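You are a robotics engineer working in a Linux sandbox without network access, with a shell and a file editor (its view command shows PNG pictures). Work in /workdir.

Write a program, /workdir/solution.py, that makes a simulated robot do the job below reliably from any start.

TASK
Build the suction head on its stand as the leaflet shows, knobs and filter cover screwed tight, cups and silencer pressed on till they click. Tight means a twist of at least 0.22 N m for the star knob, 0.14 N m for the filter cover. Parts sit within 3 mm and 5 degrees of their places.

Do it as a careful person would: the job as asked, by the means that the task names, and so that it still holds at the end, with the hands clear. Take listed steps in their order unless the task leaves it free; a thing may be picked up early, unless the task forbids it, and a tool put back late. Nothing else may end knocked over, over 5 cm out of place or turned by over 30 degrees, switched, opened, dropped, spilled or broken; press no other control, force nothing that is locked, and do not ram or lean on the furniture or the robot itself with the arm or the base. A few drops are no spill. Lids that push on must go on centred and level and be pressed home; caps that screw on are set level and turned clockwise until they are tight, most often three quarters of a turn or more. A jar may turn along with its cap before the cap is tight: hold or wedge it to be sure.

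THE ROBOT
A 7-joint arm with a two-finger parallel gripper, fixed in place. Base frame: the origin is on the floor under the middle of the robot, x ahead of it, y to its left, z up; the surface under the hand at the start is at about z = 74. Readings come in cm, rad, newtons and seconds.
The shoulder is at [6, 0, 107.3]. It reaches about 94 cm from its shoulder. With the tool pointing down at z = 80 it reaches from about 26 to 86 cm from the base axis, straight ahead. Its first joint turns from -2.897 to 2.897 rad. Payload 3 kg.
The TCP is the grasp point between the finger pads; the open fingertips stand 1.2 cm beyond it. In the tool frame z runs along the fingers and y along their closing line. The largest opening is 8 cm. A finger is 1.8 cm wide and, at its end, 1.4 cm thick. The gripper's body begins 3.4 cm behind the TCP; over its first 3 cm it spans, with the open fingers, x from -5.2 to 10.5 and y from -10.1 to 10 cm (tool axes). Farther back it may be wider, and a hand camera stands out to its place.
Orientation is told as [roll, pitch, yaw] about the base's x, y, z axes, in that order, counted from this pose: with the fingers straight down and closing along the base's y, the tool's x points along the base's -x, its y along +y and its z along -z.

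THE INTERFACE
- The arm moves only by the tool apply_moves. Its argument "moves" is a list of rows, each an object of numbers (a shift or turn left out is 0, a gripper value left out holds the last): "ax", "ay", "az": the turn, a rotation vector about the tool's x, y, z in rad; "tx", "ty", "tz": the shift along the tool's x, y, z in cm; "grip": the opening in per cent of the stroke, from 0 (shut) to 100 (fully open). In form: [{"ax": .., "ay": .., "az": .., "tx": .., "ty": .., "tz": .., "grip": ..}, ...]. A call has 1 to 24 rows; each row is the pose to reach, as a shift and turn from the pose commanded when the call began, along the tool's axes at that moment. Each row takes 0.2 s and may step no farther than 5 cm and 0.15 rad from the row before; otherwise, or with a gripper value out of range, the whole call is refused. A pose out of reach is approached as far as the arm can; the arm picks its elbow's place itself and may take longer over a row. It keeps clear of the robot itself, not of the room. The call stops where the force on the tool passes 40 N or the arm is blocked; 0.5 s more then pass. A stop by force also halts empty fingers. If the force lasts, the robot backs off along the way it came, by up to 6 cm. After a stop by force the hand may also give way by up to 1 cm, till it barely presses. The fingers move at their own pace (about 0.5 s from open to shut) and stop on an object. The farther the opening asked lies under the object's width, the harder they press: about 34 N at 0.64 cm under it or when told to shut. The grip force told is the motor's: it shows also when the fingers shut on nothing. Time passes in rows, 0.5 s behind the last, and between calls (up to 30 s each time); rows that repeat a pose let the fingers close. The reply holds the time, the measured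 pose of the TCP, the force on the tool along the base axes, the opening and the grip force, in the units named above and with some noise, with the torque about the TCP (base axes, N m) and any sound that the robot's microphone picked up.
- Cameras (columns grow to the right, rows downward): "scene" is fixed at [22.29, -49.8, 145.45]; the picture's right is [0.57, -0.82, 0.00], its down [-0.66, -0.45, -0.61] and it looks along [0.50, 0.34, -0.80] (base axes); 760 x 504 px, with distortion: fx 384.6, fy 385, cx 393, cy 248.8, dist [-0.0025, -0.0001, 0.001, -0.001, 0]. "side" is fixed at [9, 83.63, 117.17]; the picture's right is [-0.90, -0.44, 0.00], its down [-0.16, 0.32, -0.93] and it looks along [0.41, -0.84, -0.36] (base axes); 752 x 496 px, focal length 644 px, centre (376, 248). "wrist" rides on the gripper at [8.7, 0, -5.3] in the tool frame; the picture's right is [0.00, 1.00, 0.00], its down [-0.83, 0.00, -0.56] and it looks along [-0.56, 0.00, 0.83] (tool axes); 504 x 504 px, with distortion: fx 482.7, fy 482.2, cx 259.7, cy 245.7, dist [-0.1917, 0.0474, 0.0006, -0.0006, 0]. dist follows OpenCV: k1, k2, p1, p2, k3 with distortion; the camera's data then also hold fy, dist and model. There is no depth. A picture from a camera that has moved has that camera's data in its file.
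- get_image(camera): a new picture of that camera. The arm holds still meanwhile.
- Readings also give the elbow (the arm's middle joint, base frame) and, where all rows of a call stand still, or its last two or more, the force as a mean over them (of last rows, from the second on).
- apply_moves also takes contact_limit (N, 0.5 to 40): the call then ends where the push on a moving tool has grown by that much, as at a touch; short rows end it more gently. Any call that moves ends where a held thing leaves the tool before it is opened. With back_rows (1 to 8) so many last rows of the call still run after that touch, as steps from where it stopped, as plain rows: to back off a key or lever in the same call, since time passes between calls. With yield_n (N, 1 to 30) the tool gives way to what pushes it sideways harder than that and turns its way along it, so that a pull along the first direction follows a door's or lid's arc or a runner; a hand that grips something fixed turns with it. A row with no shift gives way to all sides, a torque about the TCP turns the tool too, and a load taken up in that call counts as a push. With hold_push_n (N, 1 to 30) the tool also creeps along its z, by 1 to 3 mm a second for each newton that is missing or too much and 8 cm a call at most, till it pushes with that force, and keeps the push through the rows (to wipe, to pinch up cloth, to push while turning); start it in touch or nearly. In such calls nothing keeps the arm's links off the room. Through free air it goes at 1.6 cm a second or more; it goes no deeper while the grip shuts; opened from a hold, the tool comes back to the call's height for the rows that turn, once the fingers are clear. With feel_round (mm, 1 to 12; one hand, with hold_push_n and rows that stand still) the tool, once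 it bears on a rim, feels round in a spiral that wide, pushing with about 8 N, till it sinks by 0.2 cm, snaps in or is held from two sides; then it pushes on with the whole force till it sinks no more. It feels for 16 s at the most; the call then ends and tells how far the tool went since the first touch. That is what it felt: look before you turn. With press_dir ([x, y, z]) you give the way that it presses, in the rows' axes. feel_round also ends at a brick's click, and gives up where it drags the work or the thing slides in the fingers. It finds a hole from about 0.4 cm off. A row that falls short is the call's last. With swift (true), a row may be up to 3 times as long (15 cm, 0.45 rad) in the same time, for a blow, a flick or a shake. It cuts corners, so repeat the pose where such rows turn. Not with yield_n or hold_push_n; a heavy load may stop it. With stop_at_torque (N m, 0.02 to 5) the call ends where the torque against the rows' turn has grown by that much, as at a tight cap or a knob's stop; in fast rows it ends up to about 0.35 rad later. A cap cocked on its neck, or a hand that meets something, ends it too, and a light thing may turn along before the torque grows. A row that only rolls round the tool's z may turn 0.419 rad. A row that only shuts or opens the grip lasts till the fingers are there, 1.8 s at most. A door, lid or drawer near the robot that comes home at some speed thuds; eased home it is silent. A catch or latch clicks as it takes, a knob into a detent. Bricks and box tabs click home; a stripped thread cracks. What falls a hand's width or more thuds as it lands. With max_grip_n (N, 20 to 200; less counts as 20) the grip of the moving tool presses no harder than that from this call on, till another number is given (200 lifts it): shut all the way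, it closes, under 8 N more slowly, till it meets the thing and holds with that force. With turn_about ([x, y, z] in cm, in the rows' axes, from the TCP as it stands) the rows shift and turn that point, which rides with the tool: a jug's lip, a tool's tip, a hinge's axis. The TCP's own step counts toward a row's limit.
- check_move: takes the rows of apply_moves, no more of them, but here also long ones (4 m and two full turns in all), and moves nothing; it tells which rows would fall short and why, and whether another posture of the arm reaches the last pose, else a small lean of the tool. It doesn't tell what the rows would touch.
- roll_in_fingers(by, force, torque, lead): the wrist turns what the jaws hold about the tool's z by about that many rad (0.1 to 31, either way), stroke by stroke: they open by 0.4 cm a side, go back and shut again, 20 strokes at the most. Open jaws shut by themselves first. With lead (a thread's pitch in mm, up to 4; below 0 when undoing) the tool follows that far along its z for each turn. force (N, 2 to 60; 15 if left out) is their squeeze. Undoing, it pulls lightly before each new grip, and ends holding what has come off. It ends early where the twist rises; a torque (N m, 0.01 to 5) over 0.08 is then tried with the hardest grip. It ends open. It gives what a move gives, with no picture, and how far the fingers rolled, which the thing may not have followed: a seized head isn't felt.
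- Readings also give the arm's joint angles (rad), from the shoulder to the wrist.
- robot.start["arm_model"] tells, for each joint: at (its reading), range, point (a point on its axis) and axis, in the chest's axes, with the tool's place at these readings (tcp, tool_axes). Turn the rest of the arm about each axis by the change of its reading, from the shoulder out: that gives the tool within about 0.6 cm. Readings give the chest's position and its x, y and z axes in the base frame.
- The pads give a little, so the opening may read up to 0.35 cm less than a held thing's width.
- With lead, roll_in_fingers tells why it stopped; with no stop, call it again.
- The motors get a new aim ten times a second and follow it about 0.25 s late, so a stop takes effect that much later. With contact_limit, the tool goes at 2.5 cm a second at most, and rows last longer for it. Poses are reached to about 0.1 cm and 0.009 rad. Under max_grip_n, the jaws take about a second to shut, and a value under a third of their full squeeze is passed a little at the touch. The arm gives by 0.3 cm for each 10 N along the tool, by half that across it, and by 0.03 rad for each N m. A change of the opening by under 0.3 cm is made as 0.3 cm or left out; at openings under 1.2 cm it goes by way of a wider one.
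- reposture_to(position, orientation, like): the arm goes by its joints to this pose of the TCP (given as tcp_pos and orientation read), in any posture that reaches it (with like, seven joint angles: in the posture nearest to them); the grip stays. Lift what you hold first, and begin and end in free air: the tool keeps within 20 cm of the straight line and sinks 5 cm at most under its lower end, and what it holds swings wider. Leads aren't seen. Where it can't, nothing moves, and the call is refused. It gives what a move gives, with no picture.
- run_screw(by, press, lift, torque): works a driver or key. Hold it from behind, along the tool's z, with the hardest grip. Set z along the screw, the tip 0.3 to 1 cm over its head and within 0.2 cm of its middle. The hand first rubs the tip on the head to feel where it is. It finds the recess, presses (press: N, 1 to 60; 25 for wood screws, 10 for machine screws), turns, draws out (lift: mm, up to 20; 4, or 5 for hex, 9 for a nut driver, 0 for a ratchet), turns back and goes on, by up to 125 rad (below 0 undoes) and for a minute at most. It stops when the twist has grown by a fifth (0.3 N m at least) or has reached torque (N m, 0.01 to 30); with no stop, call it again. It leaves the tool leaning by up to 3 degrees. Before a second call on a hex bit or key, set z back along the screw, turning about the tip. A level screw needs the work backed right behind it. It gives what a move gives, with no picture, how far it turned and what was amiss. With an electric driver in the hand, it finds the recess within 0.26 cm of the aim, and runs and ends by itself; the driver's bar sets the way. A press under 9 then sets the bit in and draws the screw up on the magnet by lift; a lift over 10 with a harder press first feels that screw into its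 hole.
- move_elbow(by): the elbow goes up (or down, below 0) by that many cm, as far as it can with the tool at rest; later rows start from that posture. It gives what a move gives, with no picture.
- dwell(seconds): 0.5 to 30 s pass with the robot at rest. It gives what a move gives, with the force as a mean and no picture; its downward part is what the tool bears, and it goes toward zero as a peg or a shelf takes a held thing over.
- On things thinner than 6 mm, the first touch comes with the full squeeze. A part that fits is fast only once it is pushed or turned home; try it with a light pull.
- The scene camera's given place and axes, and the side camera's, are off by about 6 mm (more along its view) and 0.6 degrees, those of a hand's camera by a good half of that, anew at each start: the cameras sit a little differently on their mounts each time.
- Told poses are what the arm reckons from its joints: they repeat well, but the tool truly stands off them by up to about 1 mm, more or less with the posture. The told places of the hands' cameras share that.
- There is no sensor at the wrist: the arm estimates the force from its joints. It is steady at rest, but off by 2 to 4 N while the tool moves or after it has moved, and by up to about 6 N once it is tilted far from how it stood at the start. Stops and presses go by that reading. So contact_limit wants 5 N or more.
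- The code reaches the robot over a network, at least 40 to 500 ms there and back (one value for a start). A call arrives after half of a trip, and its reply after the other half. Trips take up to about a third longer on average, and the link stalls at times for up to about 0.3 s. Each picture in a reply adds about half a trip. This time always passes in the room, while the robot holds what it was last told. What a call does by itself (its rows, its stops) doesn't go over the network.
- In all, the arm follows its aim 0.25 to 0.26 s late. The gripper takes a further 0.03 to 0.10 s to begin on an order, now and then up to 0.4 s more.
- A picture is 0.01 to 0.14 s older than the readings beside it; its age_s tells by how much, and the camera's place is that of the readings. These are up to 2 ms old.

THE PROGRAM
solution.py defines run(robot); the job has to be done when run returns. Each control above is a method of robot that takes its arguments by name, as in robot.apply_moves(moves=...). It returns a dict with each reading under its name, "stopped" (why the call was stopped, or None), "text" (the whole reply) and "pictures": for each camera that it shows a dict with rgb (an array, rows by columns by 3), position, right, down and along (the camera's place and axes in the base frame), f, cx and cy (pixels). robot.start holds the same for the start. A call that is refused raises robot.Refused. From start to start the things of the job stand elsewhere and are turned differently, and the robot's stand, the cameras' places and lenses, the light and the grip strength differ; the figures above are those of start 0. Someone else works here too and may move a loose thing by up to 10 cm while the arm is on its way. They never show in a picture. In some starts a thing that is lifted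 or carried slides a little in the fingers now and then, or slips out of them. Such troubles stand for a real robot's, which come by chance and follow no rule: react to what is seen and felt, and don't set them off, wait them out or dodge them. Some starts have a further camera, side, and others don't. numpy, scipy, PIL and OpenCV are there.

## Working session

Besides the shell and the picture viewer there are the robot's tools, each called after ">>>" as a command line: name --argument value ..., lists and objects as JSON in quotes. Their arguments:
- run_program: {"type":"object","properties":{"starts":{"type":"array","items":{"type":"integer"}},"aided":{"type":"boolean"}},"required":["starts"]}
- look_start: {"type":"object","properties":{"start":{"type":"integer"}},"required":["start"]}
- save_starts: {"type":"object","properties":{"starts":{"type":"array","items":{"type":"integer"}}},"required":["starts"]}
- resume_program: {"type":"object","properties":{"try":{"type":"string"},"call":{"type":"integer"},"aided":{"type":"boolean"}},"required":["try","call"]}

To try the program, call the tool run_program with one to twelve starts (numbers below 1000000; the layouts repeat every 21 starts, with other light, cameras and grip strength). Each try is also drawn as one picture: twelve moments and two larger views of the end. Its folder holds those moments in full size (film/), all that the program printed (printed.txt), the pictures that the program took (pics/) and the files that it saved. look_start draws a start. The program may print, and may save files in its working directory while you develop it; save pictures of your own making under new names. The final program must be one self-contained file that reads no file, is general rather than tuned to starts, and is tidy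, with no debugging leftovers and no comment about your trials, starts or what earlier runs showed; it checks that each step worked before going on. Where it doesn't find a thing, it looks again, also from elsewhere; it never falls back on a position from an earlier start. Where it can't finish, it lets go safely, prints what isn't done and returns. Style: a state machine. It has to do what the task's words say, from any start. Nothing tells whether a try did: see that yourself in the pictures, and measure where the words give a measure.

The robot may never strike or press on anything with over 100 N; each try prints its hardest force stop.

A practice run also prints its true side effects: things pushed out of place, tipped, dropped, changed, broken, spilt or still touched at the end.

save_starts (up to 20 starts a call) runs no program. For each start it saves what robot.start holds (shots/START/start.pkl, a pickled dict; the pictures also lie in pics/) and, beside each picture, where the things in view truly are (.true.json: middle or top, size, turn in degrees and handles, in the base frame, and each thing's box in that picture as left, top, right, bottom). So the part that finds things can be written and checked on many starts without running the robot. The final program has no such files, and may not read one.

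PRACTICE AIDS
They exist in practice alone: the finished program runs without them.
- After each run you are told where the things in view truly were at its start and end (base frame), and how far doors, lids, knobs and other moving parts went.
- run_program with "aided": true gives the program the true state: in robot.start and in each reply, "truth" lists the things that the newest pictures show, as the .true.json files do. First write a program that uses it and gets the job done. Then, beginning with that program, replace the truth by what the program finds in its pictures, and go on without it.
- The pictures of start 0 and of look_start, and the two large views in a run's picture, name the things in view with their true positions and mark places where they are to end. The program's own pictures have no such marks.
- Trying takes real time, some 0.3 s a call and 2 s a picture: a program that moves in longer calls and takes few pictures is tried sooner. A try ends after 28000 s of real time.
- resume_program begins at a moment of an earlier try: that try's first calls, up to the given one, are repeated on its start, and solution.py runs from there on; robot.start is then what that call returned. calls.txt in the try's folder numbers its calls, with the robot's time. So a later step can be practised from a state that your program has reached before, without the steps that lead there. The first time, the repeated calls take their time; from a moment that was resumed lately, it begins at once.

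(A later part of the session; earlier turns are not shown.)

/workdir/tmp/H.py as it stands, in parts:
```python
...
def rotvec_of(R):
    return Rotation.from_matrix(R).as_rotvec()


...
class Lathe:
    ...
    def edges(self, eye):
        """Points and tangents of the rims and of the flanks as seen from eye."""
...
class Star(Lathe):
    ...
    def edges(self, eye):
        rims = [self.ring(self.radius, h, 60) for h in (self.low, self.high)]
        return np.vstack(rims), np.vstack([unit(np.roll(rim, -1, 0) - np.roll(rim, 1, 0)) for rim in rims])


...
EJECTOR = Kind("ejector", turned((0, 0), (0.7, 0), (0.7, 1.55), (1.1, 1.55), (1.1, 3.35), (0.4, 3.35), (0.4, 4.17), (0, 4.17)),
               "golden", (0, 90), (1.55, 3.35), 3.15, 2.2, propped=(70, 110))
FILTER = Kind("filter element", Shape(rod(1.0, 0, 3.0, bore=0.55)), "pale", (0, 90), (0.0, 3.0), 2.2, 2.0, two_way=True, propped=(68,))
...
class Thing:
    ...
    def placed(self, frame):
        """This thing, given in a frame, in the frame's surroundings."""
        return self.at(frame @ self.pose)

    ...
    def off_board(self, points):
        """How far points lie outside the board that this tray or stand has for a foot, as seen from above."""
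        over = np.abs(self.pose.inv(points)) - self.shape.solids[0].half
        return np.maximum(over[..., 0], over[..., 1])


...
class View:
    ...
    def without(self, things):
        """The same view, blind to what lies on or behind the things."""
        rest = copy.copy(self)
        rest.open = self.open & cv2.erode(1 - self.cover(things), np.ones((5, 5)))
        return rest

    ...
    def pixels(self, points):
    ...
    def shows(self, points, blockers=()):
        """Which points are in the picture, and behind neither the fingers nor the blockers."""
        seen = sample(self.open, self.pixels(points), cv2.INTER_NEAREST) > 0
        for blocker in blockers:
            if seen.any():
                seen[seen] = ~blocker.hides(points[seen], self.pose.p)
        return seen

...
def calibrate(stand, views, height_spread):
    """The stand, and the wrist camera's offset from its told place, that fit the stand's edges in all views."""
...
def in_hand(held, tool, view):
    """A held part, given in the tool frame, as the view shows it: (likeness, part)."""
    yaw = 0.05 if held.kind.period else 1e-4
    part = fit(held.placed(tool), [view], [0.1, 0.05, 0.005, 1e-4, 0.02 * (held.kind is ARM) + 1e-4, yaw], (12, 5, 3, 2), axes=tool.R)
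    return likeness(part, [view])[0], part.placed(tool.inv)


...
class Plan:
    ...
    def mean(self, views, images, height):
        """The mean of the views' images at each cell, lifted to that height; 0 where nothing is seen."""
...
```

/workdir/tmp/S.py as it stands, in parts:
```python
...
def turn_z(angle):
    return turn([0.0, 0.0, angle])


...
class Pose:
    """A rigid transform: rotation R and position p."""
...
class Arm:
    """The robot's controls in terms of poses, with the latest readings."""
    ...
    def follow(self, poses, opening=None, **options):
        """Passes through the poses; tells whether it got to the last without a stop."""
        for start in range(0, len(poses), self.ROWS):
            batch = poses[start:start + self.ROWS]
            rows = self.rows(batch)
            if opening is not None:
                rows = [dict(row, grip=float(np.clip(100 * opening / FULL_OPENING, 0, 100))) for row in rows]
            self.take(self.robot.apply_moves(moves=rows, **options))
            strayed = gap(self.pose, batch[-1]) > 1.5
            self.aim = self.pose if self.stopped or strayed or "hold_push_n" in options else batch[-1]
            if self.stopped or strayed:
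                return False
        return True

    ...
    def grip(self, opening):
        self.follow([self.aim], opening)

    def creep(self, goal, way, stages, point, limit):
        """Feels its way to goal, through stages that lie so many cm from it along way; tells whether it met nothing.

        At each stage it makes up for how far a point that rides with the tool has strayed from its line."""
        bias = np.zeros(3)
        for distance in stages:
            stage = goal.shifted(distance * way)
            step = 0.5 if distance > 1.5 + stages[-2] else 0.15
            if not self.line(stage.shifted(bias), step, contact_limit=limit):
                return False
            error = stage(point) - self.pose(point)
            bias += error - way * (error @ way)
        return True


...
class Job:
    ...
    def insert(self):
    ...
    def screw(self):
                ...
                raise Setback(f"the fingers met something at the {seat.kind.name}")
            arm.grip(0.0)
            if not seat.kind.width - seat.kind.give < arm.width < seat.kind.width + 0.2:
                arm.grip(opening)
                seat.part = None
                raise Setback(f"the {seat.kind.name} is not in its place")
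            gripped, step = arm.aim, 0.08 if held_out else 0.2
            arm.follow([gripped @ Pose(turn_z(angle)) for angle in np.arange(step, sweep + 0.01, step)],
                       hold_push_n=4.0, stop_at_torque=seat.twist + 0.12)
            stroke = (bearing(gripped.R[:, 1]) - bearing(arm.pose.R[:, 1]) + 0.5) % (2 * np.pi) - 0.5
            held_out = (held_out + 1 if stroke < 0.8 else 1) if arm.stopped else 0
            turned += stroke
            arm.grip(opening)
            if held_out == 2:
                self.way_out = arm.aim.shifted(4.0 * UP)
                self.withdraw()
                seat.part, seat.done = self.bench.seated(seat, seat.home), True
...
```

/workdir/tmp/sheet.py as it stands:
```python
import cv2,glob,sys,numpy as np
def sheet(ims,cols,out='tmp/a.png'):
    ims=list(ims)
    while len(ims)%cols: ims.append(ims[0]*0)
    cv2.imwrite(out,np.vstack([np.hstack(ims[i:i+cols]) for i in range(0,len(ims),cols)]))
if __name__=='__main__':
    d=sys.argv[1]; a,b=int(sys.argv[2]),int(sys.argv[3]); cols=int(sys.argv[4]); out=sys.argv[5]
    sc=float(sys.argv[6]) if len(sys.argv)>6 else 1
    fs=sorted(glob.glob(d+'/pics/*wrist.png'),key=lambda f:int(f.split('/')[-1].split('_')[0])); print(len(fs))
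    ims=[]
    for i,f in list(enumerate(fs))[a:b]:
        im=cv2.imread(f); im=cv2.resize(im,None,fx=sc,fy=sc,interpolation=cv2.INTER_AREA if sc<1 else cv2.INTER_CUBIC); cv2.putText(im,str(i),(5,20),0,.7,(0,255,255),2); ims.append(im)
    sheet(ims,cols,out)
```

>>> run_program --starts '[0,12]' --aided true

```text
start 0: the program ran to its end; ended at 1331 s after 699 calls; force stops 0; side effects: none; picture: runs/015_start0/film.png
truly, at the start (base frame, cm): cross arm middle [53.2, -24.3, 77.1], turned -172.0 degrees; plunger spring middle [68.1, 3.4, 75.3], turned -61.0 degrees; brass collar middle [62.1, -4.6, 74.5], turned 174.0 degrees; plunger spring middle [63.3, -8.4, 75.3], turned -64.0 degrees; brass collar middle [50.3, 27.1, 75.5], turned -159.0 degrees; cross arm middle [38.5, -19.8, 77.1], turned -26.0 degrees; plunger spring middle [64.0, 0.7, 75.3], turned -39.0 degrees; brass collar middle [31.9, 10.5, 74.5], turned -159.0 degrees; plunger spring middle [33.3, 31.3, 75.3], turned -165.0 degrees; brass collar middle [69.8, -3.6, 74.5], turned 110.0 degrees; filter element middle [45.0, -45.4, 76.5], turned 89.0 degrees; vacuum ejector middle [58.9, -22.8, 76.1], turned -158.0 degrees; star knob middle [63.5, -51.2, 75.2], turned 18.0 degrees; bellows cup middle [56.8, 28.5, 76.3], turned -151.0 degrees; bellows cup middle [69.6, 26.1, 75.3], turned 77.0 degrees; star knob middle [42.7, -54.7, 75.2], turned 109.0 degrees
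truly, at the end (base frame, cm): cross arm middle [50.9, 5.5, 84.1], turned -90.0 degrees; plunger spring middle [44.4, 5.4, 83.9], turned -75.0 degrees; brass collar middle [44.4, -13.5, 85.7], turned 159.0 degrees; plunger spring middle [44.5, -13.5, 83.9], turned -86.0 degrees; brass collar middle [57.4, 5.5, 85.7], turned -160.0 degrees; cross arm middle [50.9, -13.5, 84.1], turned 90.0 degrees; plunger spring middle [57.4, -13.5, 83.9], turned 127.0 degrees; brass collar middle [44.4, 5.4, 85.7], turned 171.0 degrees; plunger spring middle [57.5, 5.5, 83.9], turned 150.0 degrees; brass collar middle [57.4, -13.5, 85.7], turned 109.0 degrees; filter element middle [50.9, -1.5, 83.3], turned 134.0 degrees; vacuum ejector middle [51.0, -7.5, 83.1], turned -171.0 degrees; star knob middle [51.0, -13.5, 83.4], turned 8.0 degrees; bellows cup middle [57.4, -13.4, 87.6], turned 104.0 degrees; bellows cup middle [44.4, -13.5, 87.6], turned 34.0 degrees; star knob middle [51.0, 5.5, 83.4], turned 142.0 degrees
The suction head is built.

start 12: the program ran to its end; ended at 1912 s after 814 calls; force stops 0; side effects: none; picture: runs/015_start12/film.png
truly, at the start (base frame, cm): cross arm middle [41.6, 23.1, 77.1], turned -3.0 degrees; plunger spring middle [47.1, 22.0, 75.3], turned -39.0 degrees; brass collar middle [71.1, 32.6, 74.5], turned 20.0 degrees; plunger spring middle [53.0, 18.1, 75.3], turned -82.0 degrees; brass collar middle [47.4, 52.1, 75.5], turned -169.0 degrees; cross arm middle [47.8, 6.6, 77.1], turned -47.0 degrees; plunger spring middle [64.9, 26.2, 75.3], turned -136.0 degrees; brass collar middle [41.2, 51.3, 74.5], turned -170.0 degrees; plunger spring middle [47.9, 28.7, 75.3], turned -174.0 degrees; brass collar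 middle [51.9, 34.4, 74.5], turned 105.0 degrees; filter element middle [59.1, -31.1, 75.5], turned 174.0 degrees; vacuum ejector middle [46.2, -3.7, 76.1], turned -9.0 degrees; star knob middle [78.8, -27.4, 75.2], turned 17.0 degrees; bellows cup middle [76.6, 33.3, 75.3], turned 13.0 degrees; bellows cup middle [56.4, 58.0, 76.3], turned -47.0 degrees; star knob middle [74.2, -17.4, 75.2], turned -90.0 degrees
truly, at the end (base frame, cm): cross arm middle [60.9, 25.5, 84.1], turned -89.0 degrees; plunger spring middle [67.5, 6.5, 83.9], turned -37.0 degrees; brass collar middle [54.4, 6.4, 85.7], turned 23.0 degrees; plunger spring middle [67.4, 25.7, 83.9], turned 158.0 degrees; brass collar middle [67.4, 25.6, 85.7], turned -179.0 degrees; cross arm middle [61.0, 6.5, 84.1], turned -89.0 degrees; plunger spring middle [54.4, 25.4, 83.9], turned 47.0 degrees; brass collar middle [54.4, 25.4, 85.7], turned 161.0 degrees; plunger spring middle [54.4, 6.4, 83.9], turned -173.0 degrees; brass collar middle [67.4, 6.6, 85.7], turned 152.0 degrees; filter element middle [61.0, 18.5, 83.3], turned -138.0 degrees; vacuum ejector middle [61.0, 12.5, 83.1], turned 35.0 degrees; star knob middle [61.0, 25.5, 83.4], turned 29.0 degrees; bellows cup middle [54.5, 6.4, 87.6], turned 16.0 degrees; bellows cup middle [67.4, 25.6, 87.6], turned -75.0 degrees; star knob middle [61.0, 6.5, 83.4], turned -70.0 degrees
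Setback in grasp: the fingers did not get the silencer right
The suction head is built.
```

View /workdir/runs/015_start0/film.png

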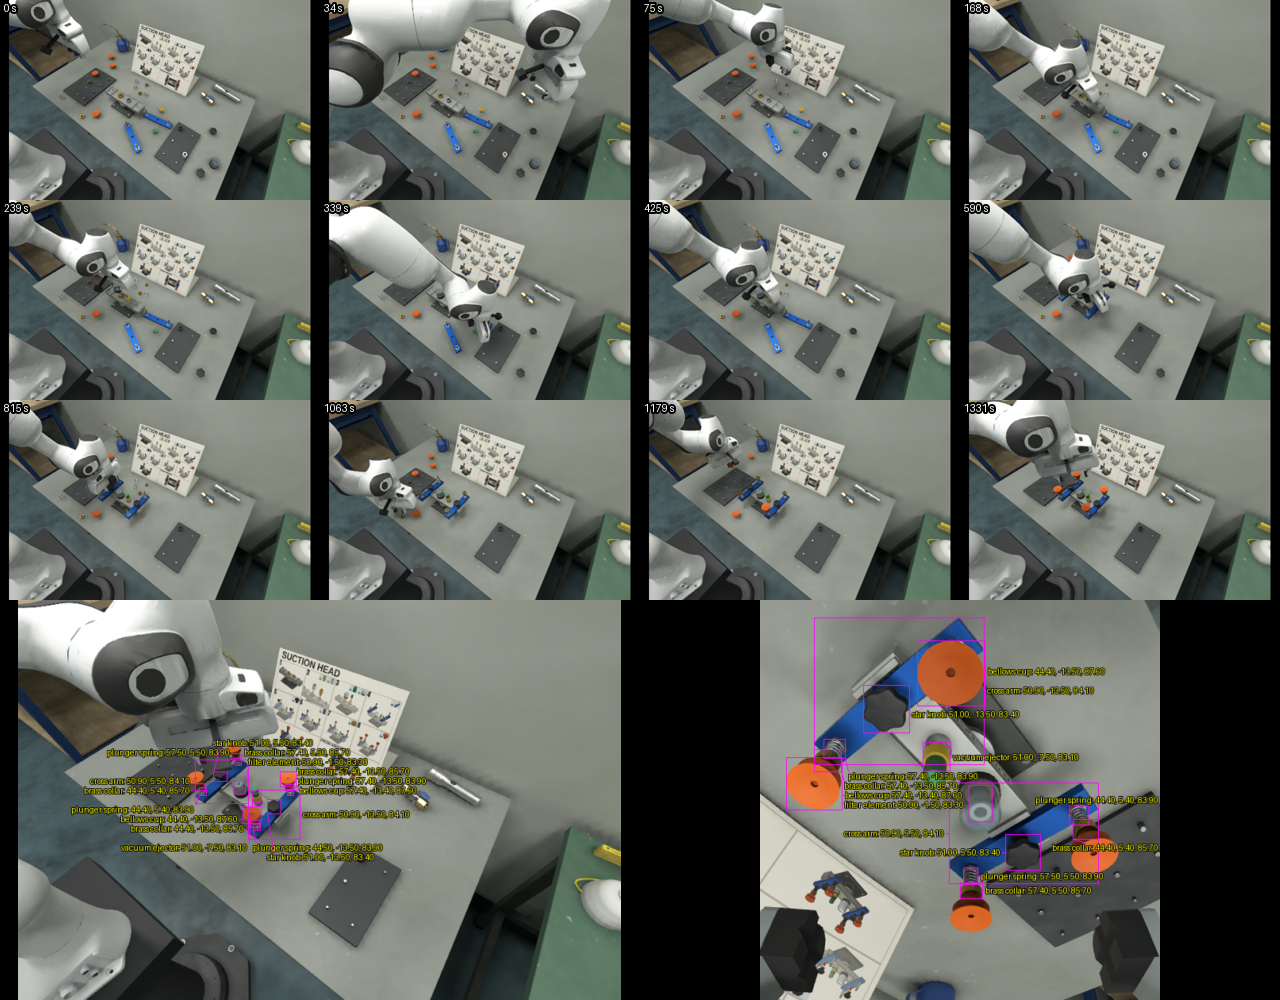

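```bash
cd /workdir/runs; grep -v '   \. ' 015_start0/log.txt | grep -v -E 'APPROACH|GRASP|CARRY|ALIGN|INSERT|RELEASE|CHOOSE' | cut -c1-170 | head -90; grep CHOOSE 015_start0/log.txt | tail -1; du -sh 015_start0; df -h /workdir | tail -1
```

```text
   0    0.0 FIND_STAND 
   2    0.8     guess 0.53 [50.51 -4.41 74.  ]
   3    0.8     guess 0.44 [51.09 -4.5  74.  ]
   5    4.2     guess 0.63 [51.14 -4.52 74.  ]
   5    4.2 SURVEY 
  41   45.7     calibrate 4 [51.01 -4.22 73.9 ] mount [ 0.05 -0.05 -0.3 ] [ 4.15  5.06 -0.09]
  41   45.7 CIRCLE_STAND 
  51   74.6 TOUCH_STAND 
  51   74.6     calibrate 9 [50.96 -4.06 73.88] mount [ 0.16 -0.2  -0.27] [ 2.01  6.08 -1.94]
  56   89.9     calibrate 9 [50.96 -4.06 74.  ] mount [ 0.15 -0.17 -0.39] [ 2.22  6.25 -2.09]
  56   89.9 STUDY 
  56   89.9     study 23 views 21s trays 2 doubts 1 20 of 20 silencer [ 47.41 -27.34  74.9 ] t90
  61  130.6     study 25 views 14s trays 2 doubts 1 20 of 20 silencer [ 47.4 -27.3  74.9] t90
  61  130.6   >> ejector [ 58.92 -22.82  76.09] t0 to seat yaw/lean [ 0.02 -0.  ] open 3.6
  63  149.8     relocated 0.88 ejector [ 58.93 -22.8   76.09] t0 moved [ 0.    0.02 -0.  ] true-est [-0.03  0.    0.01] tilt 0
  72  164.8     in_hand 0.74 ejector foot [ 0.01 -0.05  3.19] change [-0.12 -0.05 -0.  ] [ 0.  0. -0.] true-est [-0.14  0.05  0.  ] tilt 0
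  73  165.7     target [50.89 -7.54 81.05] vs stand [-0.05 -3.48  7.05]
  78  176.7 clock: 176.7 | tcp_pos: [51.06, -7.55, 84.22] | orientation: [0.001, -0.012, -0.252] | ft_force: [-0.1, -0.3, 3.6] | mean force: [1.16, -1.56, 5.86] | moment:
  78  176.7     foot-target [ 0.18 -0.05 -0.01]
  81  179.0     relocated 0.76 ejector [50.95 -7.54 83.13] t0 moved [-0.    0.02 -0.  ] true-est [ 0.05  0.04 -0.03] tilt 0
  81  179.0   >> filter element [ 44.93 -45.47  76.5 ] t0 to seat yaw/lean [-0.86  0.  ] open 3.4
  83  182.7     relocated 0.77 filter element [ 44.97 -45.42  76.5 ] t0 moved [ 0.04  0.05 -0.  ] true-est [ 0.03  0.02 -0.  ] tilt 0
  92  199.4     in_hand 0.28 filter element foot [-0.17 -0.01  2.18] change [-0.21 -0.01 -0.  ] [ 0.  0. -0.] true-est [-0.24  0.11  0.16] tilt 1
  93  200.3     target [50.98 -1.53 81.8 ] vs stand [0.02 2.53 7.8 ]
  98  210.7 clock: 210.7 | tcp_pos: [50.94, -1.56, 83.89] | orientation: [-0.006, 0.0, -0.079] | ft_force: [-0.6, 0.2, 3.8] | mean force: [-0.48, -0.37, 7.75] | moment: [
  98  210.7     foot-target [ 0.13 -0.06 -0.09]
 101  213.3     relocated 0.58 filter element [50.9  -1.57 83.3 ] t0 moved [-0.06 -0.01  0.  ] true-est [-0.    0.07  0.  ] tilt 0
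 101  213.3   >> filter cover [ 49.64 -58.17  76.12] t0 to seat yaw/lean [-1.01 -0.  ] open 5.3
 103  218.2     relocated 0.60 filter cover [ 49.75 -58.1   76.13] t0 moved [0.11 0.07 0.  ] 
 112  235.7     in_hand 0.56 filter cover foot [-0.05  0.02  3.28] change [-0.07  0.02 -0.  ] [ 0.  0. -0.] 
 113  236.6     target [50.95 -1.5  81.43] vs stand [-0.02  2.56  7.43]
 118  248.7     foot-target [0.08 0.01 0.02]
 121  251.2     relocated 0.61 filter cover [51.01 -1.56 83.55] t0 moved [ 0.05 -0.    0.  ] 
 121  251.2 SCREW 
 160  332.1   >> silencer [ 47.4 -27.3  74.9] t90 to table 90 yaw/lean [ 2.46 -0.15] open 3.2
 162  335.7     relocated 0.86 silencer [ 47.37 -27.28  74.9 ] t90 moved [-0.03  0.02  0.  ] 
 169  348.4 PARK 
 170  348.4     in_hand 0.68 silencer foot [-1.82 -0.02  0.82] change [-0.07 -0.02 -0.  ] [ 0. -0.  0.] 
 176  359.5     relocated 0.87 silencer [ 63.76 -23.42  74.9 ] t90 moved [ 0.06 -0.18  0.  ] 
 176  359.5   >> silencer [ 63.76 -23.42  74.9 ] t90 to table 0 yaw/lean [ 2.63 -0.48] open 3.2
 178  361.9     relocated 0.88 silencer [ 63.77 -23.42  74.9 ] t90 moved [ 0.01 -0.   -0.  ] 
 185  374.6 PARK 
 186  374.6     in_hand 0.76 silencer foot [-1.51  0.06  1.51] change [-0.13  0.06 -0.  ] [ 0. -0.  0.] 
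 193  393.9     relocated 0.89 silencer [ 66.67 -18.18  75.17] t0 moved [-0.25 -0.07  0.  ] 
 193  393.9   >> silencer [ 66.67 -18.18  75.17] t0 to seat yaw/lean [-0.21  0.  ] open 3.2
 195  399.4     relocated 0.88 silencer [ 66.7  -18.18  75.17] t0 moved [0.04 0.   0.  ] 
 204  414.1     in_hand 0.70 silencer foot [-0.15 -0.01  2.23] change [-0.08 -0.01 -0.  ] [-0.  0. -0.] 
 205  415.0     target [50.9  -7.55 84.65] vs stand [-0.05 -3.49 10.65]
 210  424.8 clock: 424.8 | tcp_pos: [50.9, -7.53, 86.71] | orientation: [0.004, -0.004, -0.222] | ft_force: [0.4, -0.6, 3.1] | mean force: [0.32, -0.56, 7.82] | moment: [
 210  424.8     foot-target [ 0.15 -0.02 -0.17]
 213  427.1     relocated 0.87 silencer [50.92 -7.53 85.82] t0 moved [ 0.02  0.01 -0.  ] 
 213  427.1 PRESS 
 218  435.6   >> cross arm [ 38.46 -19.83  77.08] t0 to seat yaw/lean [-2.1  0. ] open 2.4
 220  441.0     relocated 0.76 cross arm [ 38.51 -19.8   77.08] t0 moved [0.05 0.02 0.  ] true-est [-0.01  0.    0.02] tilt 0
 229  457.9     in_hand 0.56 cross arm foot [ 6.36 -0.45  4.25] change [-0.09 -0.03 -0.  ] [ 0.   -0.02 -0.  ] true-est [-0.03  0.05 -0.02] tilt 0
 230  458.8     target [ 50.91 -13.49  81.  ] vs stand [-0.03 -9.43  7.  ]
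 234  468.8     foot-target [-0.05  0.01  0.12]
 237  471.1     relocated 0.75 cross arm [ 50.92 -13.5   84.07] t0 moved [-0.02  0.05  0.  ] true-est [-0.02  0.    0.03] tilt 0
 237  471.1   >> cross arm [ 53.24 -24.39  77.08] t0 to seat yaw/lean [-1.38  0.3 ] open 2.4
 239  475.2     relocated 0.76 cross arm [ 53.15 -24.35  77.08] t0 moved [-0.09  0.03  0.  ] true-est [0.05 0.05 0.02] tilt 0
 248  491.9     in_hand 0.54 cross arm foot [4.94 0.22 6.  ] change [-0.04 -0.03 -0.02] [ 0.   -0.02  0.  ] true-est [0.   0.03 0.02] tilt 0
 249  492.8     target [50.97  5.48 81.  ] vs stand [-0.01  9.54  7.  ]
 253  503.3     foot-target [-0.03 -0.01  0.08]
 256  505.6     relocated 0.80 cross arm [50.97  5.44 84.07] t0 moved [-0.01  0.    0.  ] true-est [-0.07  0.06  0.03] tilt 0
 256  505.6   >> star knob [ 63.46 -51.32  75.23] t0 to seat yaw/lean [-0.83  0.  ] open 4.9
 258  510.6     relocated 0.71 star knob [ 63.48 -51.21  75.22] t0 moved [ 0.01  0.11 -0.  ] true-est [ 0.02  0.01 -0.02] tilt 0
 267  527.1     in_hand 0.67 star knob foot [-0.06 -0.02  2.48] change [-0.09 -0.02 -0.  ] [-0.    0.   -0.01] true-est [-0.    0.07  0.03] tilt 0
 268  528.0     target [ 50.92 -13.51  82.92] vs stand [-0.01 -9.45  8.92]
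 272  535.5     foot-target [ 0.1  -0.08  0.06]
 275  537.5     relocated 0.74 star knob [ 51.03 -13.58  84.14] t0 moved [ 0.1  -0.03 -0.  ] true-est [-0.03  0.08  0.06] tilt 0
 275  537.5 SCREW 
 338  668.0   >> star knob [ 42.61 -54.79  75.23] t0 to seat yaw/lean [-0.88 -0.  ] open 4.9
 341  676.4     relocated 0.72 star knob [ 42.68 -54.71  75.22] t0 moved [ 0.07  0.09 -0.  ] true-est [ 0.02  0.01 -0.02] tilt 0
 350  694.2     in_hand 0.75 star knob foot [-0.19 -0.06  2.62] change [-0.14 -0.06 -0.  ] [-0.    0.    0.01] true-est [-0.21  0.04  0.1 ] tilt 0
 351  695.2     target [50.99  5.44 82.92] vs stand [0.01 9.49 8.92]
 355  702.9     foot-target [ 0.15 -0.01  0.01]
 358  705.4     relocated 0.36 star knob [51.    5.44 84.14] t0 moved [ 0.03 -0.   -0.  ] true-est [-0.    0.06  0.06] tilt 0
 358  705.4 SCREW 
 421  834.2   >> spring [63.27 -8.54 75.3 ] t0 to seat yaw/lean [-0.04  0.15] open 2.9
 424  841.7     relocated 0.76 spring [63.17 -8.46 75.3 ] t0 moved [-0.1   0.08 -0.  ] true-est [0.13 0.06 0.  ] tilt 0
 433  856.6     in_hand 0.64 spring foot [-0.47  0.03  2.41] change [-0.11  0.03 -0.  ] [-0. -0. -0.] true-est [-0.01 -0.03 -0.01] tilt 0
 434  857.6     target [ 44.46 -13.55  82.57] vs stand [-6.48 -9.5   8.57]
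 439  871.7     foot-target [-0.01  0.02  0.  ]
 442  874.4     relocated 0.77 spring [ 44.36 -13.54  83.87] t0 moved [-0.1   0.01  0.  ] true-est [0.14 0.04 0.03] tilt 0
 442  874.4   >> spring [64.03  0.62 75.3 ] t0 to seat yaw/lean [3.09 0.  ] open 2.9
 445  882.9     relocated 0.82 spring [64.12  0.62 75.3 ] t0 moved [ 0.09 -0.01  0.  ] true-est [-0.12  0.08  0.  ] tilt 0
 455  903.6     in_hand 0.63 spring foot [-0.16 -0.01  2.06] change [-0.21 -0.01 -0.  ] [-0.  0. -0.] true-est [ 0.04  0.08 -0.01] tilt 0
 456  904.5     target [ 57.42 -13.5   82.57] vs stand [ 6.48 -9.43  8.57]
 461  918.4     foot-target [ 0.01 -0.05  0.04]
 464  921.1     relocated 0.77 spring [ 57.31 -13.49  83.87] t0 moved [-0.11  0.01  0.  ] true-est [ 0.09 -0.01  0.03] tilt 0
 695 1323.7 CHOOSE cpu 89 mem 506
286M	015_start0
/dev/vda        252G  3.3G   78G   5% /
```

```bash
cd /workdir/runs; f=015_start0/log.txt; c(){ sed 's/      \. apply//; s/hold_push_n/hp/; s/stop_at_torque/st/; s/contact_limit/cl/; s/ q \[.*\]//; s/  */ /g' | cut -c1-200; }; awk '$1>=82 && $1<=100' $f | c; awk '$1>=145 && $1<=160' $f | c; awk '$1>=213 && $1<=218' $f | c;  awk '$1>=326 && $1<=338' $f | c
```

```text
 82 182.7 13 [ 44.87 -45.47 84.68] F [1. 1. 0.] Mz -0.02 w 3.43 
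 83 182.7 relocated 0.77 filter element [ 44.97 -45.42 76.5 ] t0 moved [ 0.04 0.05 -0. ] true-est [ 0.03 0.02 -0. ] tilt 0
 83 182.7 GRASP 
 84 183.5 1 [ 44.98 -45.36 84.67] F [0. 0. 1.] Mz 0.03 w 3.43 
 85 185.7 8 {'cl': 7.0} [ 44.96 -45.38 80.62] F [ 1. -1. 3.] Mz 0.08 w 3.43 
 86 189.1 14 {'cl': 7.0} [ 44.91 -45.46 78.66] F [ 0. -2. 4.] Mz 0.02 w 3.43 
 87 192.0 11 {'cl': 7.0} [ 45.03 -45.42 77.19] F [-1. -0. 2.] Mz 0.02 w 3.43 
 88 193.0 1 [ 45.03 -45.41 77.18] F [-1. -0. 2.] Mz -0.01 w 1.94 
 89 193.7 1 [ 45.01 -45.41 77.27] F [-1. -0. 2.] Mz 0.11 w 1.94 
 90 195.3 5 [ 44.98 -45.39 84.66] F [-0. -0. 1.] Mz 0.05 w 1.94 
 90 195.3 CARRY 
 91 199.4 17 [50.96 -1.59 88.22] F [-1. 0. 4.] Mz 0.14 w 1.94 
 91 199.4 ALIGN 
 92 199.4 in_hand 0.28 filter element foot [-0.17 -0.01 2.18] change [-0.21 -0.01 -0. ] [ 0. 0. -0.] true-est [-0.24 0.11 0.16] tilt 1
 93 200.3 1 [50.77 -1.52 88.27] F [ 0. -0. 4.] Mz 0.04 w 1.94 
 93 200.3 target [50.98 -1.53 81.8 ] vs stand [0.02 2.53 7.8 ]
 93 200.3 INSERT 
 94 203.1 11 {'cl': 6.0} [50.78 -1.55 86.77] F [-1. -1. 5.] Mz 0.07 w 1.94 
 95 204.7 5 {'cl': 6.0} [50.81 -1.41 86.06] F [-1. -1. 4.] Mz 0.17 w 1.94 
 96 206.1 4 {'cl': 6.0} [50.82 -1.54 85.54] F [-1. -1. 4.] Mz 0.02 w 1.94 
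 97 208.0 12 {'cl': 6.0} [50.87 -1.56 84.97] F [-1. -1. 3.] Mz 0.10 w 1.94 stopped in row 7: the force on the tool changed by as much as was asked; the commanded pose now lies on the row's line, as fa
 98 210.7 3 {'hp': 8.0, 'feel_round': 4.0} [50.94 -1.56 83.89] F [-1. 0. 4.] Mz -0.04 w 1.94 stopped in row 3: it sank and bears again, or is held from two sides; the commanded pose is now the measure
 98 210.7 clock: 210.7 | tcp_pos: [50.94, -1.56, 83.89] | orientation: [-0.006, 0.0, -0.079] | ft_force: [-0.6, 0.2, 3.8] | mean force: [-0.48, -0.37, 7.75] | moment: [0.12, -0.05, -0.04] | width: 1.9
 98 210.7 foot-target [ 0.13 -0.06 -0.09]
 98 210.7 RELEASE 
 99 212.2 1 [50.94 -1.56 83.89] F [-1. -0. 4.] Mz -0.04 w 2.86 
 100 213.3 3 [50.77 -1.53 88.29] F [-1. -1. 1.] Mz -0.02 w 2.86 
 145 306.3 1 [50.95 -1.54 84.75] F [ 0. -1. 2.] Mz -0.06 w 3.62 
 146 315.0 23 {'hp': 4.0, 'st': 0.26} [50.96 -1.54 84.67] F [-1. 0. 3.] Mz -0.13 w 3.62 
 147 316.0 1 [50.94 -1.58 84.65] F [-2. -1. 1.] Mz 0.13 w 4.73 
 148 319.6 15 [50.98 -1.59 84.68] F [-1. 0. 3.] Mz -0.11 w 4.73 
 149 320.4 1 {'cl': 8.0} [50.93 -1.57 84.57] F [-1. 0. 3.] Mz -0.03 w 4.73 
 150 321.1 1 {'cl': 8.0} [50.93 -1.57 84.58] F [-1. 0. 3.] Mz -0.05 w 4.73 
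 151 322.6 1 [50.94 -1.52 84.58] F [-3. 3. 4.] Mz -0.02 w 3.60 
 152 323.8 23 {'hp': 4.0, 'st': 0.26} [50.94 -1.51 84.57] F [-1. -0. 1.] Mz -0.06 w 3.60 stopped in row 3: the torque grew by the amount asked; the commanded pose is now the measured one
 153 324.8 1 [50.94 -1.51 84.57] F [-1. -2. 1.] Mz 0.03 w 4.68 
 154 326.0 3 [50.96 -1.55 84.63] F [-2. 0. 2.] Mz 0.00 w 4.68 
 155 326.7 1 {'cl': 8.0} [50.97 -1.54 84.66] F [-2. 0. 2.] Mz -0.03 w 4.68 
 156 327.5 1 {'cl': 8.0} [50.97 -1.54 84.66] F [-2. 0. 2.] Mz -0.03 w 4.68 
 157 329.0 1 [50.97 -1.52 84.65] F [-2. 0. 2.] Mz 0.01 w 3.58 
 158 330.0 24 {'hp': 4.0, 'st': 0.26} [50.97 -1.52 84.64] F [-1. 1. 3.] Mz 0.02 w 3.58 stopped in row 3: the torque grew by the amount asked; the commanded pose is now the measured one
 159 331.0 1 [50.97 -1.52 84.64] F [-2. 1. 3.] Mz 0.02 w 4.68 
 160 332.1 3 [50.93 -1.49 88.57] F [-2. -0. 3.] Mz -0.04 w 4.68 
 160 332.1 CHOOSE cpu 71 mem 506
 160 332.1 >> silencer [ 47.4 -27.3 74.9] t90 to table 90 yaw/lean [ 2.46 -0.15] open 3.2
 160 332.1 APPROACH 
 213 427.1 relocated 0.87 silencer [50.92 -7.53 85.82] t0 moved [ 0.02 0.01 -0. ] 
 213 427.1 CHOOSE cpu 74 mem 506
 213 427.1 PRESS 
 214 429.1 5 [50.9 -7.55 90.66] F [-0. 0. 0.] Mz -0.02 w 0.00 
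 215 430.5 4 [50.95 -7.55 89.01] F [-0. 1. 3.] Mz 0.05 w 0.00 
 216 431.6 3 {'cl': 24.0} [50.94 -7.54 88.55] F [-1. 0. 4.] Mz 0.12 w 0.00 
 217 434.7 17 {'cl': 24.0} [51.06 -7.57 88.11] F [-2. 1. 4.] Mz 0.09 w 0.00 stopped in row 12: the force on the tool changed by as much as was asked; the commanded pose now lies on the row's line, as 
 218 435.6 2 [50.84 -7.5 90.61] F [-1. -0. 0.] Mz 0.06 w 0.00 
 218 435.6 CHOOSE cpu 74 mem 506
 218 435.6 >> cross arm [ 38.46 -19.83 77.08] t0 to seat yaw/lean [-2.1 0. ] open 2.4
 218 435.6 APPROACH 
 326 654.7 15 [ 50.93 -13.52 84.96] F [-1. 0. 2.] Mz -0.03 w 4.37 
 327 655.5 1 {'cl': 8.0} [ 50.92 -13.52 84.84] F [-1. 0. 2.] Mz -0.01 w 4.37 
 328 656.2 1 {'cl': 8.0} [ 50.92 -13.51 84.89] F [-1. 0. 2.] Mz -0.01 w 4.37 
 329 657.3 1 [ 50.93 -13.5 84.89] F [-1. 0. 1.] Mz -0.06 w 3.31 
 330 659.4 23 {'hp': 4.0, 'st': 0.33999999999999997} [ 50.96 -13.48 84.87] F [-3. -0. 5.] Mz -0.16 w 3.31 stopped in row 8: the torque grew by the amount asked; the commanded pose is now the measured 
 331 660.3 1 [ 50.95 -13.47 84.87] F [-1. -2. 2.] Mz -0.07 w 4.30 
 332 661.9 5 [ 50.88 -13.54 85. ] F [-2. -0. 2.] Mz 0.05 w 4.30 
 333 662.6 1 {'cl': 8.0} [ 50.89 -13.54 85.01] F [-2. 0. 2.] Mz 0.02 w 4.30 
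 334 663.4 1 {'cl': 8.0} [ 50.96 -13.64 84.99] F [-2. 0. 2.] Mz 0.07 w 4.30 
 335 664.9 1 [ 51.01 -13.51 85.03] F [-2. 1. 2.] Mz -0.10 w 3.36 
 336 665.9 24 {'hp': 4.0, 'st': 0.33999999999999997} [ 51.01 -13.51 85.03] F [-1. -1. 2.] Mz -0.18 w 3.36 stopped in row 3: the torque grew by the amount asked; the commanded pose is now the measured 
 337 666.9 1 [ 51. -13.51 85.03] F [-1. -0. 2.] Mz -0.03 w 4.37 
 338 668.0 3 [ 51.01 -13.55 89.05] F [-2. -1. 1.] Mz -0.07 w 4.37 
 338 668.0 CHOOSE cpu 77 mem 506
 338 668.0 >> star knob [ 42.61 -54.79 75.23] t0 to seat yaw/lean [-0.88 -0. ] open 4.9
 338 668.0 APPROACH 
```

```bash
cd /workdir/runs; for f in 015_start0 015_start12; do grep in_hand $f/log.txt | sed 's/foot \[[^]]*\]//; s/  */ /g' | cut -d' ' -f2,5- | cut -c1-120; done; grep -B14 -A3 '!!!' 015_start12/log.txt | sed 's/      \. apply//; s/ q \[.*\]//; s/  */ /g' | cut -c1-170; grep -E 'study' 015_start12/log.txt
```

```text
72 0.74 ejector change [-0.12 -0.05 -0. ] [ 0. 0. -0.] true-est [-0.14 0.05 0. ] tilt 0
92 0.28 filter element change [-0.21 -0.01 -0. ] [ 0. 0. -0.] true-est [-0.24 0.11 0.16] tilt 1
112 0.56 filter cover change [-0.07 0.02 -0. ] [ 0. 0. -0.] 
170 0.68 silencer change [-0.07 -0.02 -0. ] [ 0. -0. 0.] 
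186 0.76 silencer change [-0.13 0.06 -0. ] [ 0. -0. 0.] 
204 0.70 silencer change [-0.08 -0.01 -0. ] [-0. 0. -0.] 
229 0.56 cross arm change [-0.09 -0.03 -0. ] [ 0. -0.02 -0. ] true-est [-0.03 0.05 -0.02] tilt 0
248 0.54 cross arm change [-0.04 -0.03 -0.02] [ 0. -0.02 0. ] true-est [0. 0.03 0.02] tilt 0
267 0.67 star knob change [-0.09 -0.02 -0. ] [-0. 0. -0.01] true-est [-0. 0.07 0.03] tilt 0
350 0.75 star knob change [-0.14 -0.06 -0. ] [-0. 0. 0.01] true-est [-0.21 0.04 0.1 ] tilt 0
433 0.64 spring change [-0.11 0.03 -0. ] [-0. -0. -0.] true-est [-0.01 -0.03 -0.01] tilt 0
455 0.63 spring change [-0.21 -0.01 -0. ] [-0. 0. -0.] true-est [ 0.04 0.08 -0.01] tilt 0
475 0.63 spring change [-0.09 0.03 -0. ] [-0. 0. 0.] true-est [ 0.08 -0.02 -0.01] tilt 0
495 0.60 spring change [-0.09 -0.01 -0. ] [-0. 0. 0.] true-est [0. 0.1 0. ] tilt 0
515 0.78 collar change [-0.12 -0.03 -0. ] [ 0. -0. 0.] true-est [-0.12 0.03 0.13] tilt 1
534 0.80 collar change [-0.15 0. -0. ] [ 0. -0. -0.] true-est [-0.1 0.05 0.07] tilt 0
553 0.78 collar change [-0.1 -0. -0. ] [0. 0. 0.] true-est [-0.1 0.02 0.04] tilt 0
572 0.78 collar change [-0.1 -0.03 -0. ] [-0. 0. 0.] true-est [-0.09 0.04 -0.05] tilt 0
591 0.40 cup change [-0.18 -0.03 -0. ] [-0. 0. 0.] true-est [-0.09 0.06 0.09] tilt 0
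616 0.45 cup change [-0.05 -0.19 0. ] [-0. -0. -0.] true-est [0.14 0.2 0.01] tilt 0
641 0.50 cup change [-0.1 0.01 -0. ] [-0. 0. -0.] true-est [ 0. -18.98 -3.87] tilt 0
664 0.53 cup change [ 0. -0.09 0. ] [-0. 0. -0.] true-est [ 9.4 -22.78 6.74] tilt 0
682 0.49 cup change [-0.01 -0.06 0. ] [-0. 0. -0.] true-est [ -0.17 -18.74 -3.86] tilt 0
154 0.52 spring change [-0. -0.01 -0. ] [ 0. 0. -0.] true-est [ 0.05 -0.01 -0.03] tilt 0
171 0.56 spring change [-0.29 0.05 -0. ] [0. 0. 0.] true-est [-0.27 -0.09 0.04] tilt 0
187 0.65 spring change [ 0. 0.06 -0. ] [ 0. -0. 0.] true-est [ 0.04 -0.05 -0.06] tilt 0
205 0.75 ejector change [-0.17 0.03 -0. ] [ 0. -0. 0.] true-est [-0.28 -0.18 -0.03] tilt 0
225 0.34 filter element change [-0.19 -0.02 -0. ] [ 0. -0. 0.] true-est [-0.26 -0.16 -0.03] tilt 0
245 0.44 filter cover change [-0.11 0.06 -0. ] [-0. 0. -0.] 
303 0.73 silencer change [-0.28 0.08 -0. ] [-0. 0. 0.] 
320 0.74 silencer change [-0.23 0.02 -0. ] [0. 0. 0.] 
338 0.64 silencer change [-0.22 0.02 -0. ] [-0. 0. 0.] 
363 0.50 cross arm change [-0.1 -0.13 -0. ] [ 0. -0.02 -0.01] true-est [-0.06 0.05 -0.09] tilt 1
382 0.49 cross arm change [-0.14 0.06 -0. ] [ 0. -0.04 0. ] true-est [-0.03 -0.08 -0.05] tilt 1
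401 0.70 star knob change [-0.16 0.02 -0. ] [-0. -0. 0.02] true-est [-0.26 -0.19 0.01] tilt 0
484 0.65 star knob change [-0.18 0.06 -0. ] [ 0. -0. 0.01] true-est [-0.21 -0.25 -0.04] tilt 0
567 0.60 spring change [-0.24 0.12 -0. ] [-0. -0. 0.] true-est [-0.18 -0.1 -0.12] tilt 0
587 0.60 spring change [-0.09 0.06 0. ] [ 0. -0. 0.] true-est [-0.19 -0.14 -0.05] tilt 0
607 0.47 spring change [-0.19 -0.07 -0. ] [-0. 0. 0.] true-est [-0.24 -0.12 0. ] tilt 0
627 0.57 spring change [-0.14 0.02 -0. ] [ 0. -0. 0.] true-est [-0.12 -0.18 -0.05] tilt 0
647 0.70 collar change [-0.17 0.03 -0. ] [-0. -0. -0.] true-est [-0.22 -0.09 0.04] tilt 1
666 0.78 collar change [-0.14 0.01 -0. ] [0. 0. 0.] true-est [-0.21 -0.13 -0.11] tilt 0
685 0.70 collar change [-0.15 -0.01 -0. ] [-0. -0. 0.] true-est [-0.21 -0.18 -0.1 ] tilt 0
704 0.70 collar change [-0.12 -0. -0. ] [ 0. -0. -0.] true-est [-0.19 -0.2 -0.01] tilt 2
723 0.58 cup change [-0.16 0.02 -0. ] [ 0. -0. -0.] true-est [-0.23 -0.02 -0.04] tilt 1
748 0.52 cup change [-0.12 -0.1 -0. ] [-0. 0. 0.] true-est [-13.16 -0.22 -3.87] tilt 0
772 0.52 cup change [-0.15 -0.13 -0. ] [-0. -0. -0.] true-est [ -0.23 -19.02 -3.97] tilt 0
797 0.53 cup change [-0.1 0.03 -0. ] [ 0. -0. -0.] true-est [-0.12 -0.21 -0.07] tilt 0
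 67 171.7 15 [47.59 27.39 88.72] F [-0. -0. -1.] Mz -0.04 w 8.00 
 68 171.7 study 29 views 20s trays 2 doubts 1 20 of 20 silencer [62.53 -1.85 74.96] t90
 68 171.7 CHOOSE cpu 77 mem 546
 68 171.7 >> silencer [62.53 -1.85 74.96] t90 to table 90 yaw/lean [-0.23 0.6 ] open 3.2
 68 171.7 APPROACH 
 69 203.4 17 [67.29 -2.99 81.94] F [-3. -0. 1.] Mz -0.19 w 3.22 
 70 203.4 relocated 0.78 silencer [62.61 -1.85 74.96] t90 moved [0.08 0. 0. ] 
 70 203.4 GRASP 
 71 205.1 1 [67.32 -2.95 81.88] F [-2. 1. 0.] Mz -0.12 w 3.22 
 72 207.8 9 {'contact_limit': 7.0} [65.15 -2.47 78.65] F [-2. -0. 0.] Mz -0.13 w 3.22 
 73 211.4 14 {'contact_limit': 7.0} [64.06 -2.15 76.91] F [-2. 0. -0.] Mz -0.10 w 3.22 
 74 214.5 11 {'contact_limit': 7.0} [63.35 -2. 75.59] F [-2. 0. -1.] Mz -0.16 w 3.22 
 75 215.8 1 [63.35 -2.02 75.59] F [-2. 0. -1.] Mz -0.15 w 0.00 
 76 217.1 1 [63.35 -2.02 75.59] F [-2. 0. -1.] Mz -0.16 w 2.61 
 76 217.1 !!! grasp Setback('the fingers did not get the silencer right') 
 76 217.1 RECOVER 
 77 219.1 6 [67.33 -3.02 81.89] F [-2. 0. -0.] Mz -0.22 w 2.61 
 77 219.1 SURVEY 
  56  113.6     study 23 views 26s trays 2 doubts 3 20 of 20 silencer [62.52 -1.87 74.96] t90
  68  171.7     study 29 views 20s trays 2 doubts 1 20 of 20 silencer [62.53 -1.85 74.96] t90
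 123  295.8     study 23 views 21s trays 2 doubts 5 20 of 20 silencer [67.47 -6.03 74.96] t90
 144  365.4     study 33 views 18s trays 2 doubts 3 20 of 20 silencer [67.42 -5.99 74.96] t90
```

```bash
cd /workdir/tmp; cat > HD.py <<'E'
import H,glob,time,pickle
from H import *
from sheet import sheet
load=H._load
def overlay(v,things,z=2,crop=None,centre=None,col=(255,0,255)):
    im=cv2.resize(((v.photo.rgb[:,:,::-1]/255.)**.75*255).astype(np.uint8),None,fx=z,fy=z,interpolation=cv2.INTER_CUBIC)
    for t in things:
        pts,_=t.edges(v.pose.p); uv=v.pixels(pts[v.shows(pts)])
        for u in uv: cv2.circle(im,tuple(np.round(((u+.5)*z-.5)*8).astype(int)),6,col,-1,cv2.LINE_AA,3)
    if crop:
        c=(v.pixels(things[0].middle if centre is None else centre)+.5)*z
        im=cv2.getRectSubPix(im,(crop,crop),tuple(c))
    return im
def files(run,tag): return sorted(glob.glob(f'/workdir/runs/{run}/{tag}_*.pk'))
E
cat > t27.py <<'E'
from HD import *
C=pickle.load(open('/workdir/data/cal.pkl','rb')); M=np.array([c['mount'][1] for c in C.values()]); print(M.mean(0),M.std(0),np.mean([c['stand'][1][2] for c in C.values()]))
for run in ('015_start0','015_start12'):
    (B,vs),_=load(files(run,'study')[0]); st=B.stand
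    near=[v for v in vs if v.shows(st.pose([[0,0,7]]))[0]]
    hs=[load(f)[0] for f in files(run,'hand')]
    close=[h[2].without([h[0].placed(h[1])]) for h in hs if st.off_board(h[1].p)<3 and h[0].kind in (EJECTOR,FILTER)]
    for views,hsp in ((near,.01),(near+close,.01),(near+close,.4)):
        for v in views: v.pose=v.told
        s2,m=calibrate(st,views,hsp); out=[]
        for held,tool,v in hs:
            v.pose=v.told@m; out.append(H.in_hand(held,tool,v)[1].pose.p-held.pose.p)
        print(len(views),s2.pose.p,m.p,rotvec_of(m.R)*1000,'in-hand change',np.median(out,0),np.std(out,0))
ims=[overlay(v,[held.placed(tool)],2,340) for held,tool,v in hs[3:6]+hs[9:10]+hs[11:12]+hs[13:14]+hs[17:18]+hs[21:22]]
sheet(ims,4,'/workdir/tmp/a.png')
E
python3 t27.py
```

```text
[-0.02 -0.01 -0.03] [0.25 0.23 0.48] 73.94520463886627
9 [50.96 -4.06 73.99] [ 0.15 -0.17 -0.39] [ 2.23  6.25 -2.09] in-hand change [-0.09 -0.02 -0.  ] [0.05 0.04 0.  ]
11 [50.95 -4.06 73.99] [ 0.13 -0.1  -0.37] [ 4.35  6.98 -1.52] in-hand change [-0.15 -0.02 -0.  ] [0.04 0.05 0.  ]
11 [50.96 -4.06 73.9 ] [ 0.13 -0.16 -0.29] [ 3.17  6.87 -1.5 ] in-hand change [-0.04 -0.01  0.  ] [0.06 0.05 0.01]
10 [61.04 16.1  74.05] [-0.13  0.27  0.3 ] [-8.43 -2.68 -3.47] in-hand change [-0.14  0.03 -0.  ] [0.07 0.06 0.  ]
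12 [61.04 16.09 74.05] [-0.11  0.28  0.32] [-7.8  -3.25 -3.31] in-hand change [-0.15  0.04 -0.  ] [0.07 0.06 0.  ]
12 [61.04 16.09 73.99] [-0.11  0.24  0.37] [-8.57 -3.23 -3.34] in-hand change [-0.08  0.03 -0.  ] [0.07 0.06 0.  ]
```

View /workdir/tmp/a.png

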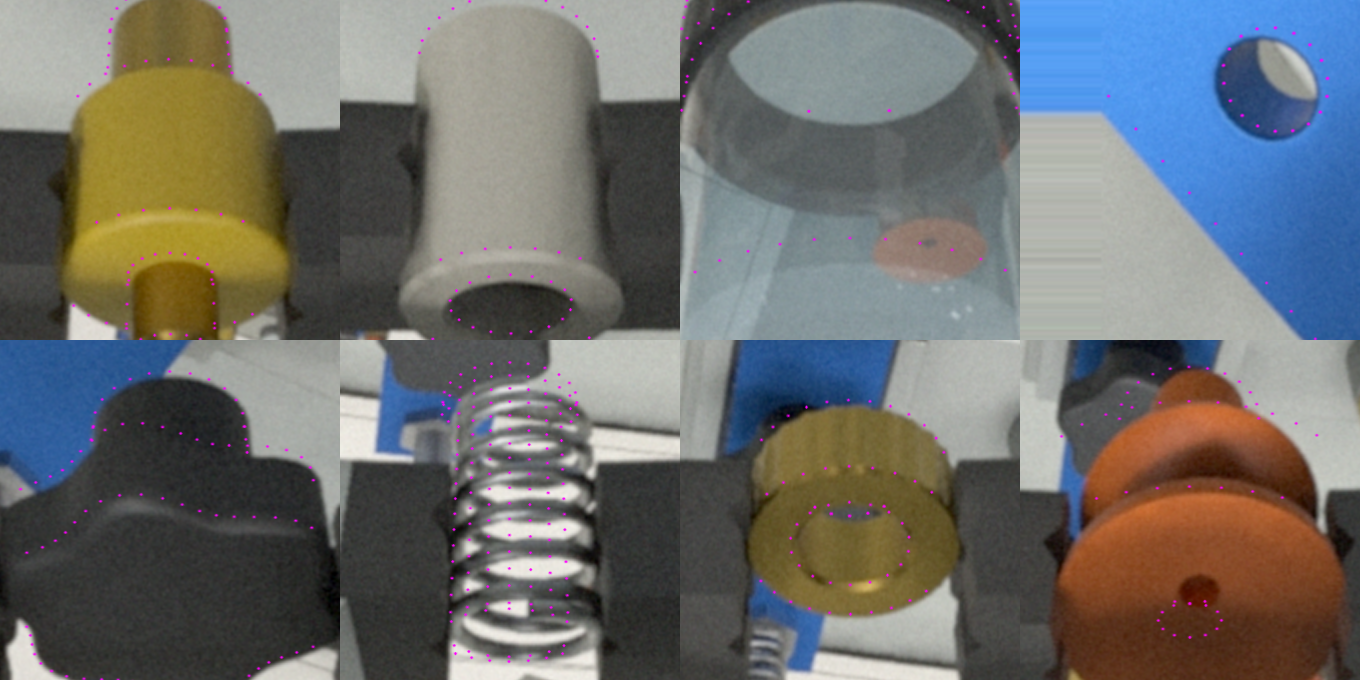

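```bash
cd /workdir; cat > solution.py <<'E'
import sys; sys.path.insert(0,'/workdir/tmp')
from S import *
def run(robot):
    arm=Arm(robot); out=[]
    print('at',arm.moment,arm.width,arm.joints[6])
    for k in range(40):
        arm.follow([arm.aim@Pose(turn_z(.02))]*2)
        out.append('%.2f:%.2f'%(arm.joints[6],arm.moment[2]))
        if arm.heard or arm.stopped: out.append(arm.heard+str(arm.stopped)); break
    print(' '.join(out),arm.width)
    arm.grip(4.4); print(arm.moment)
E
```

```text
(no output)
```

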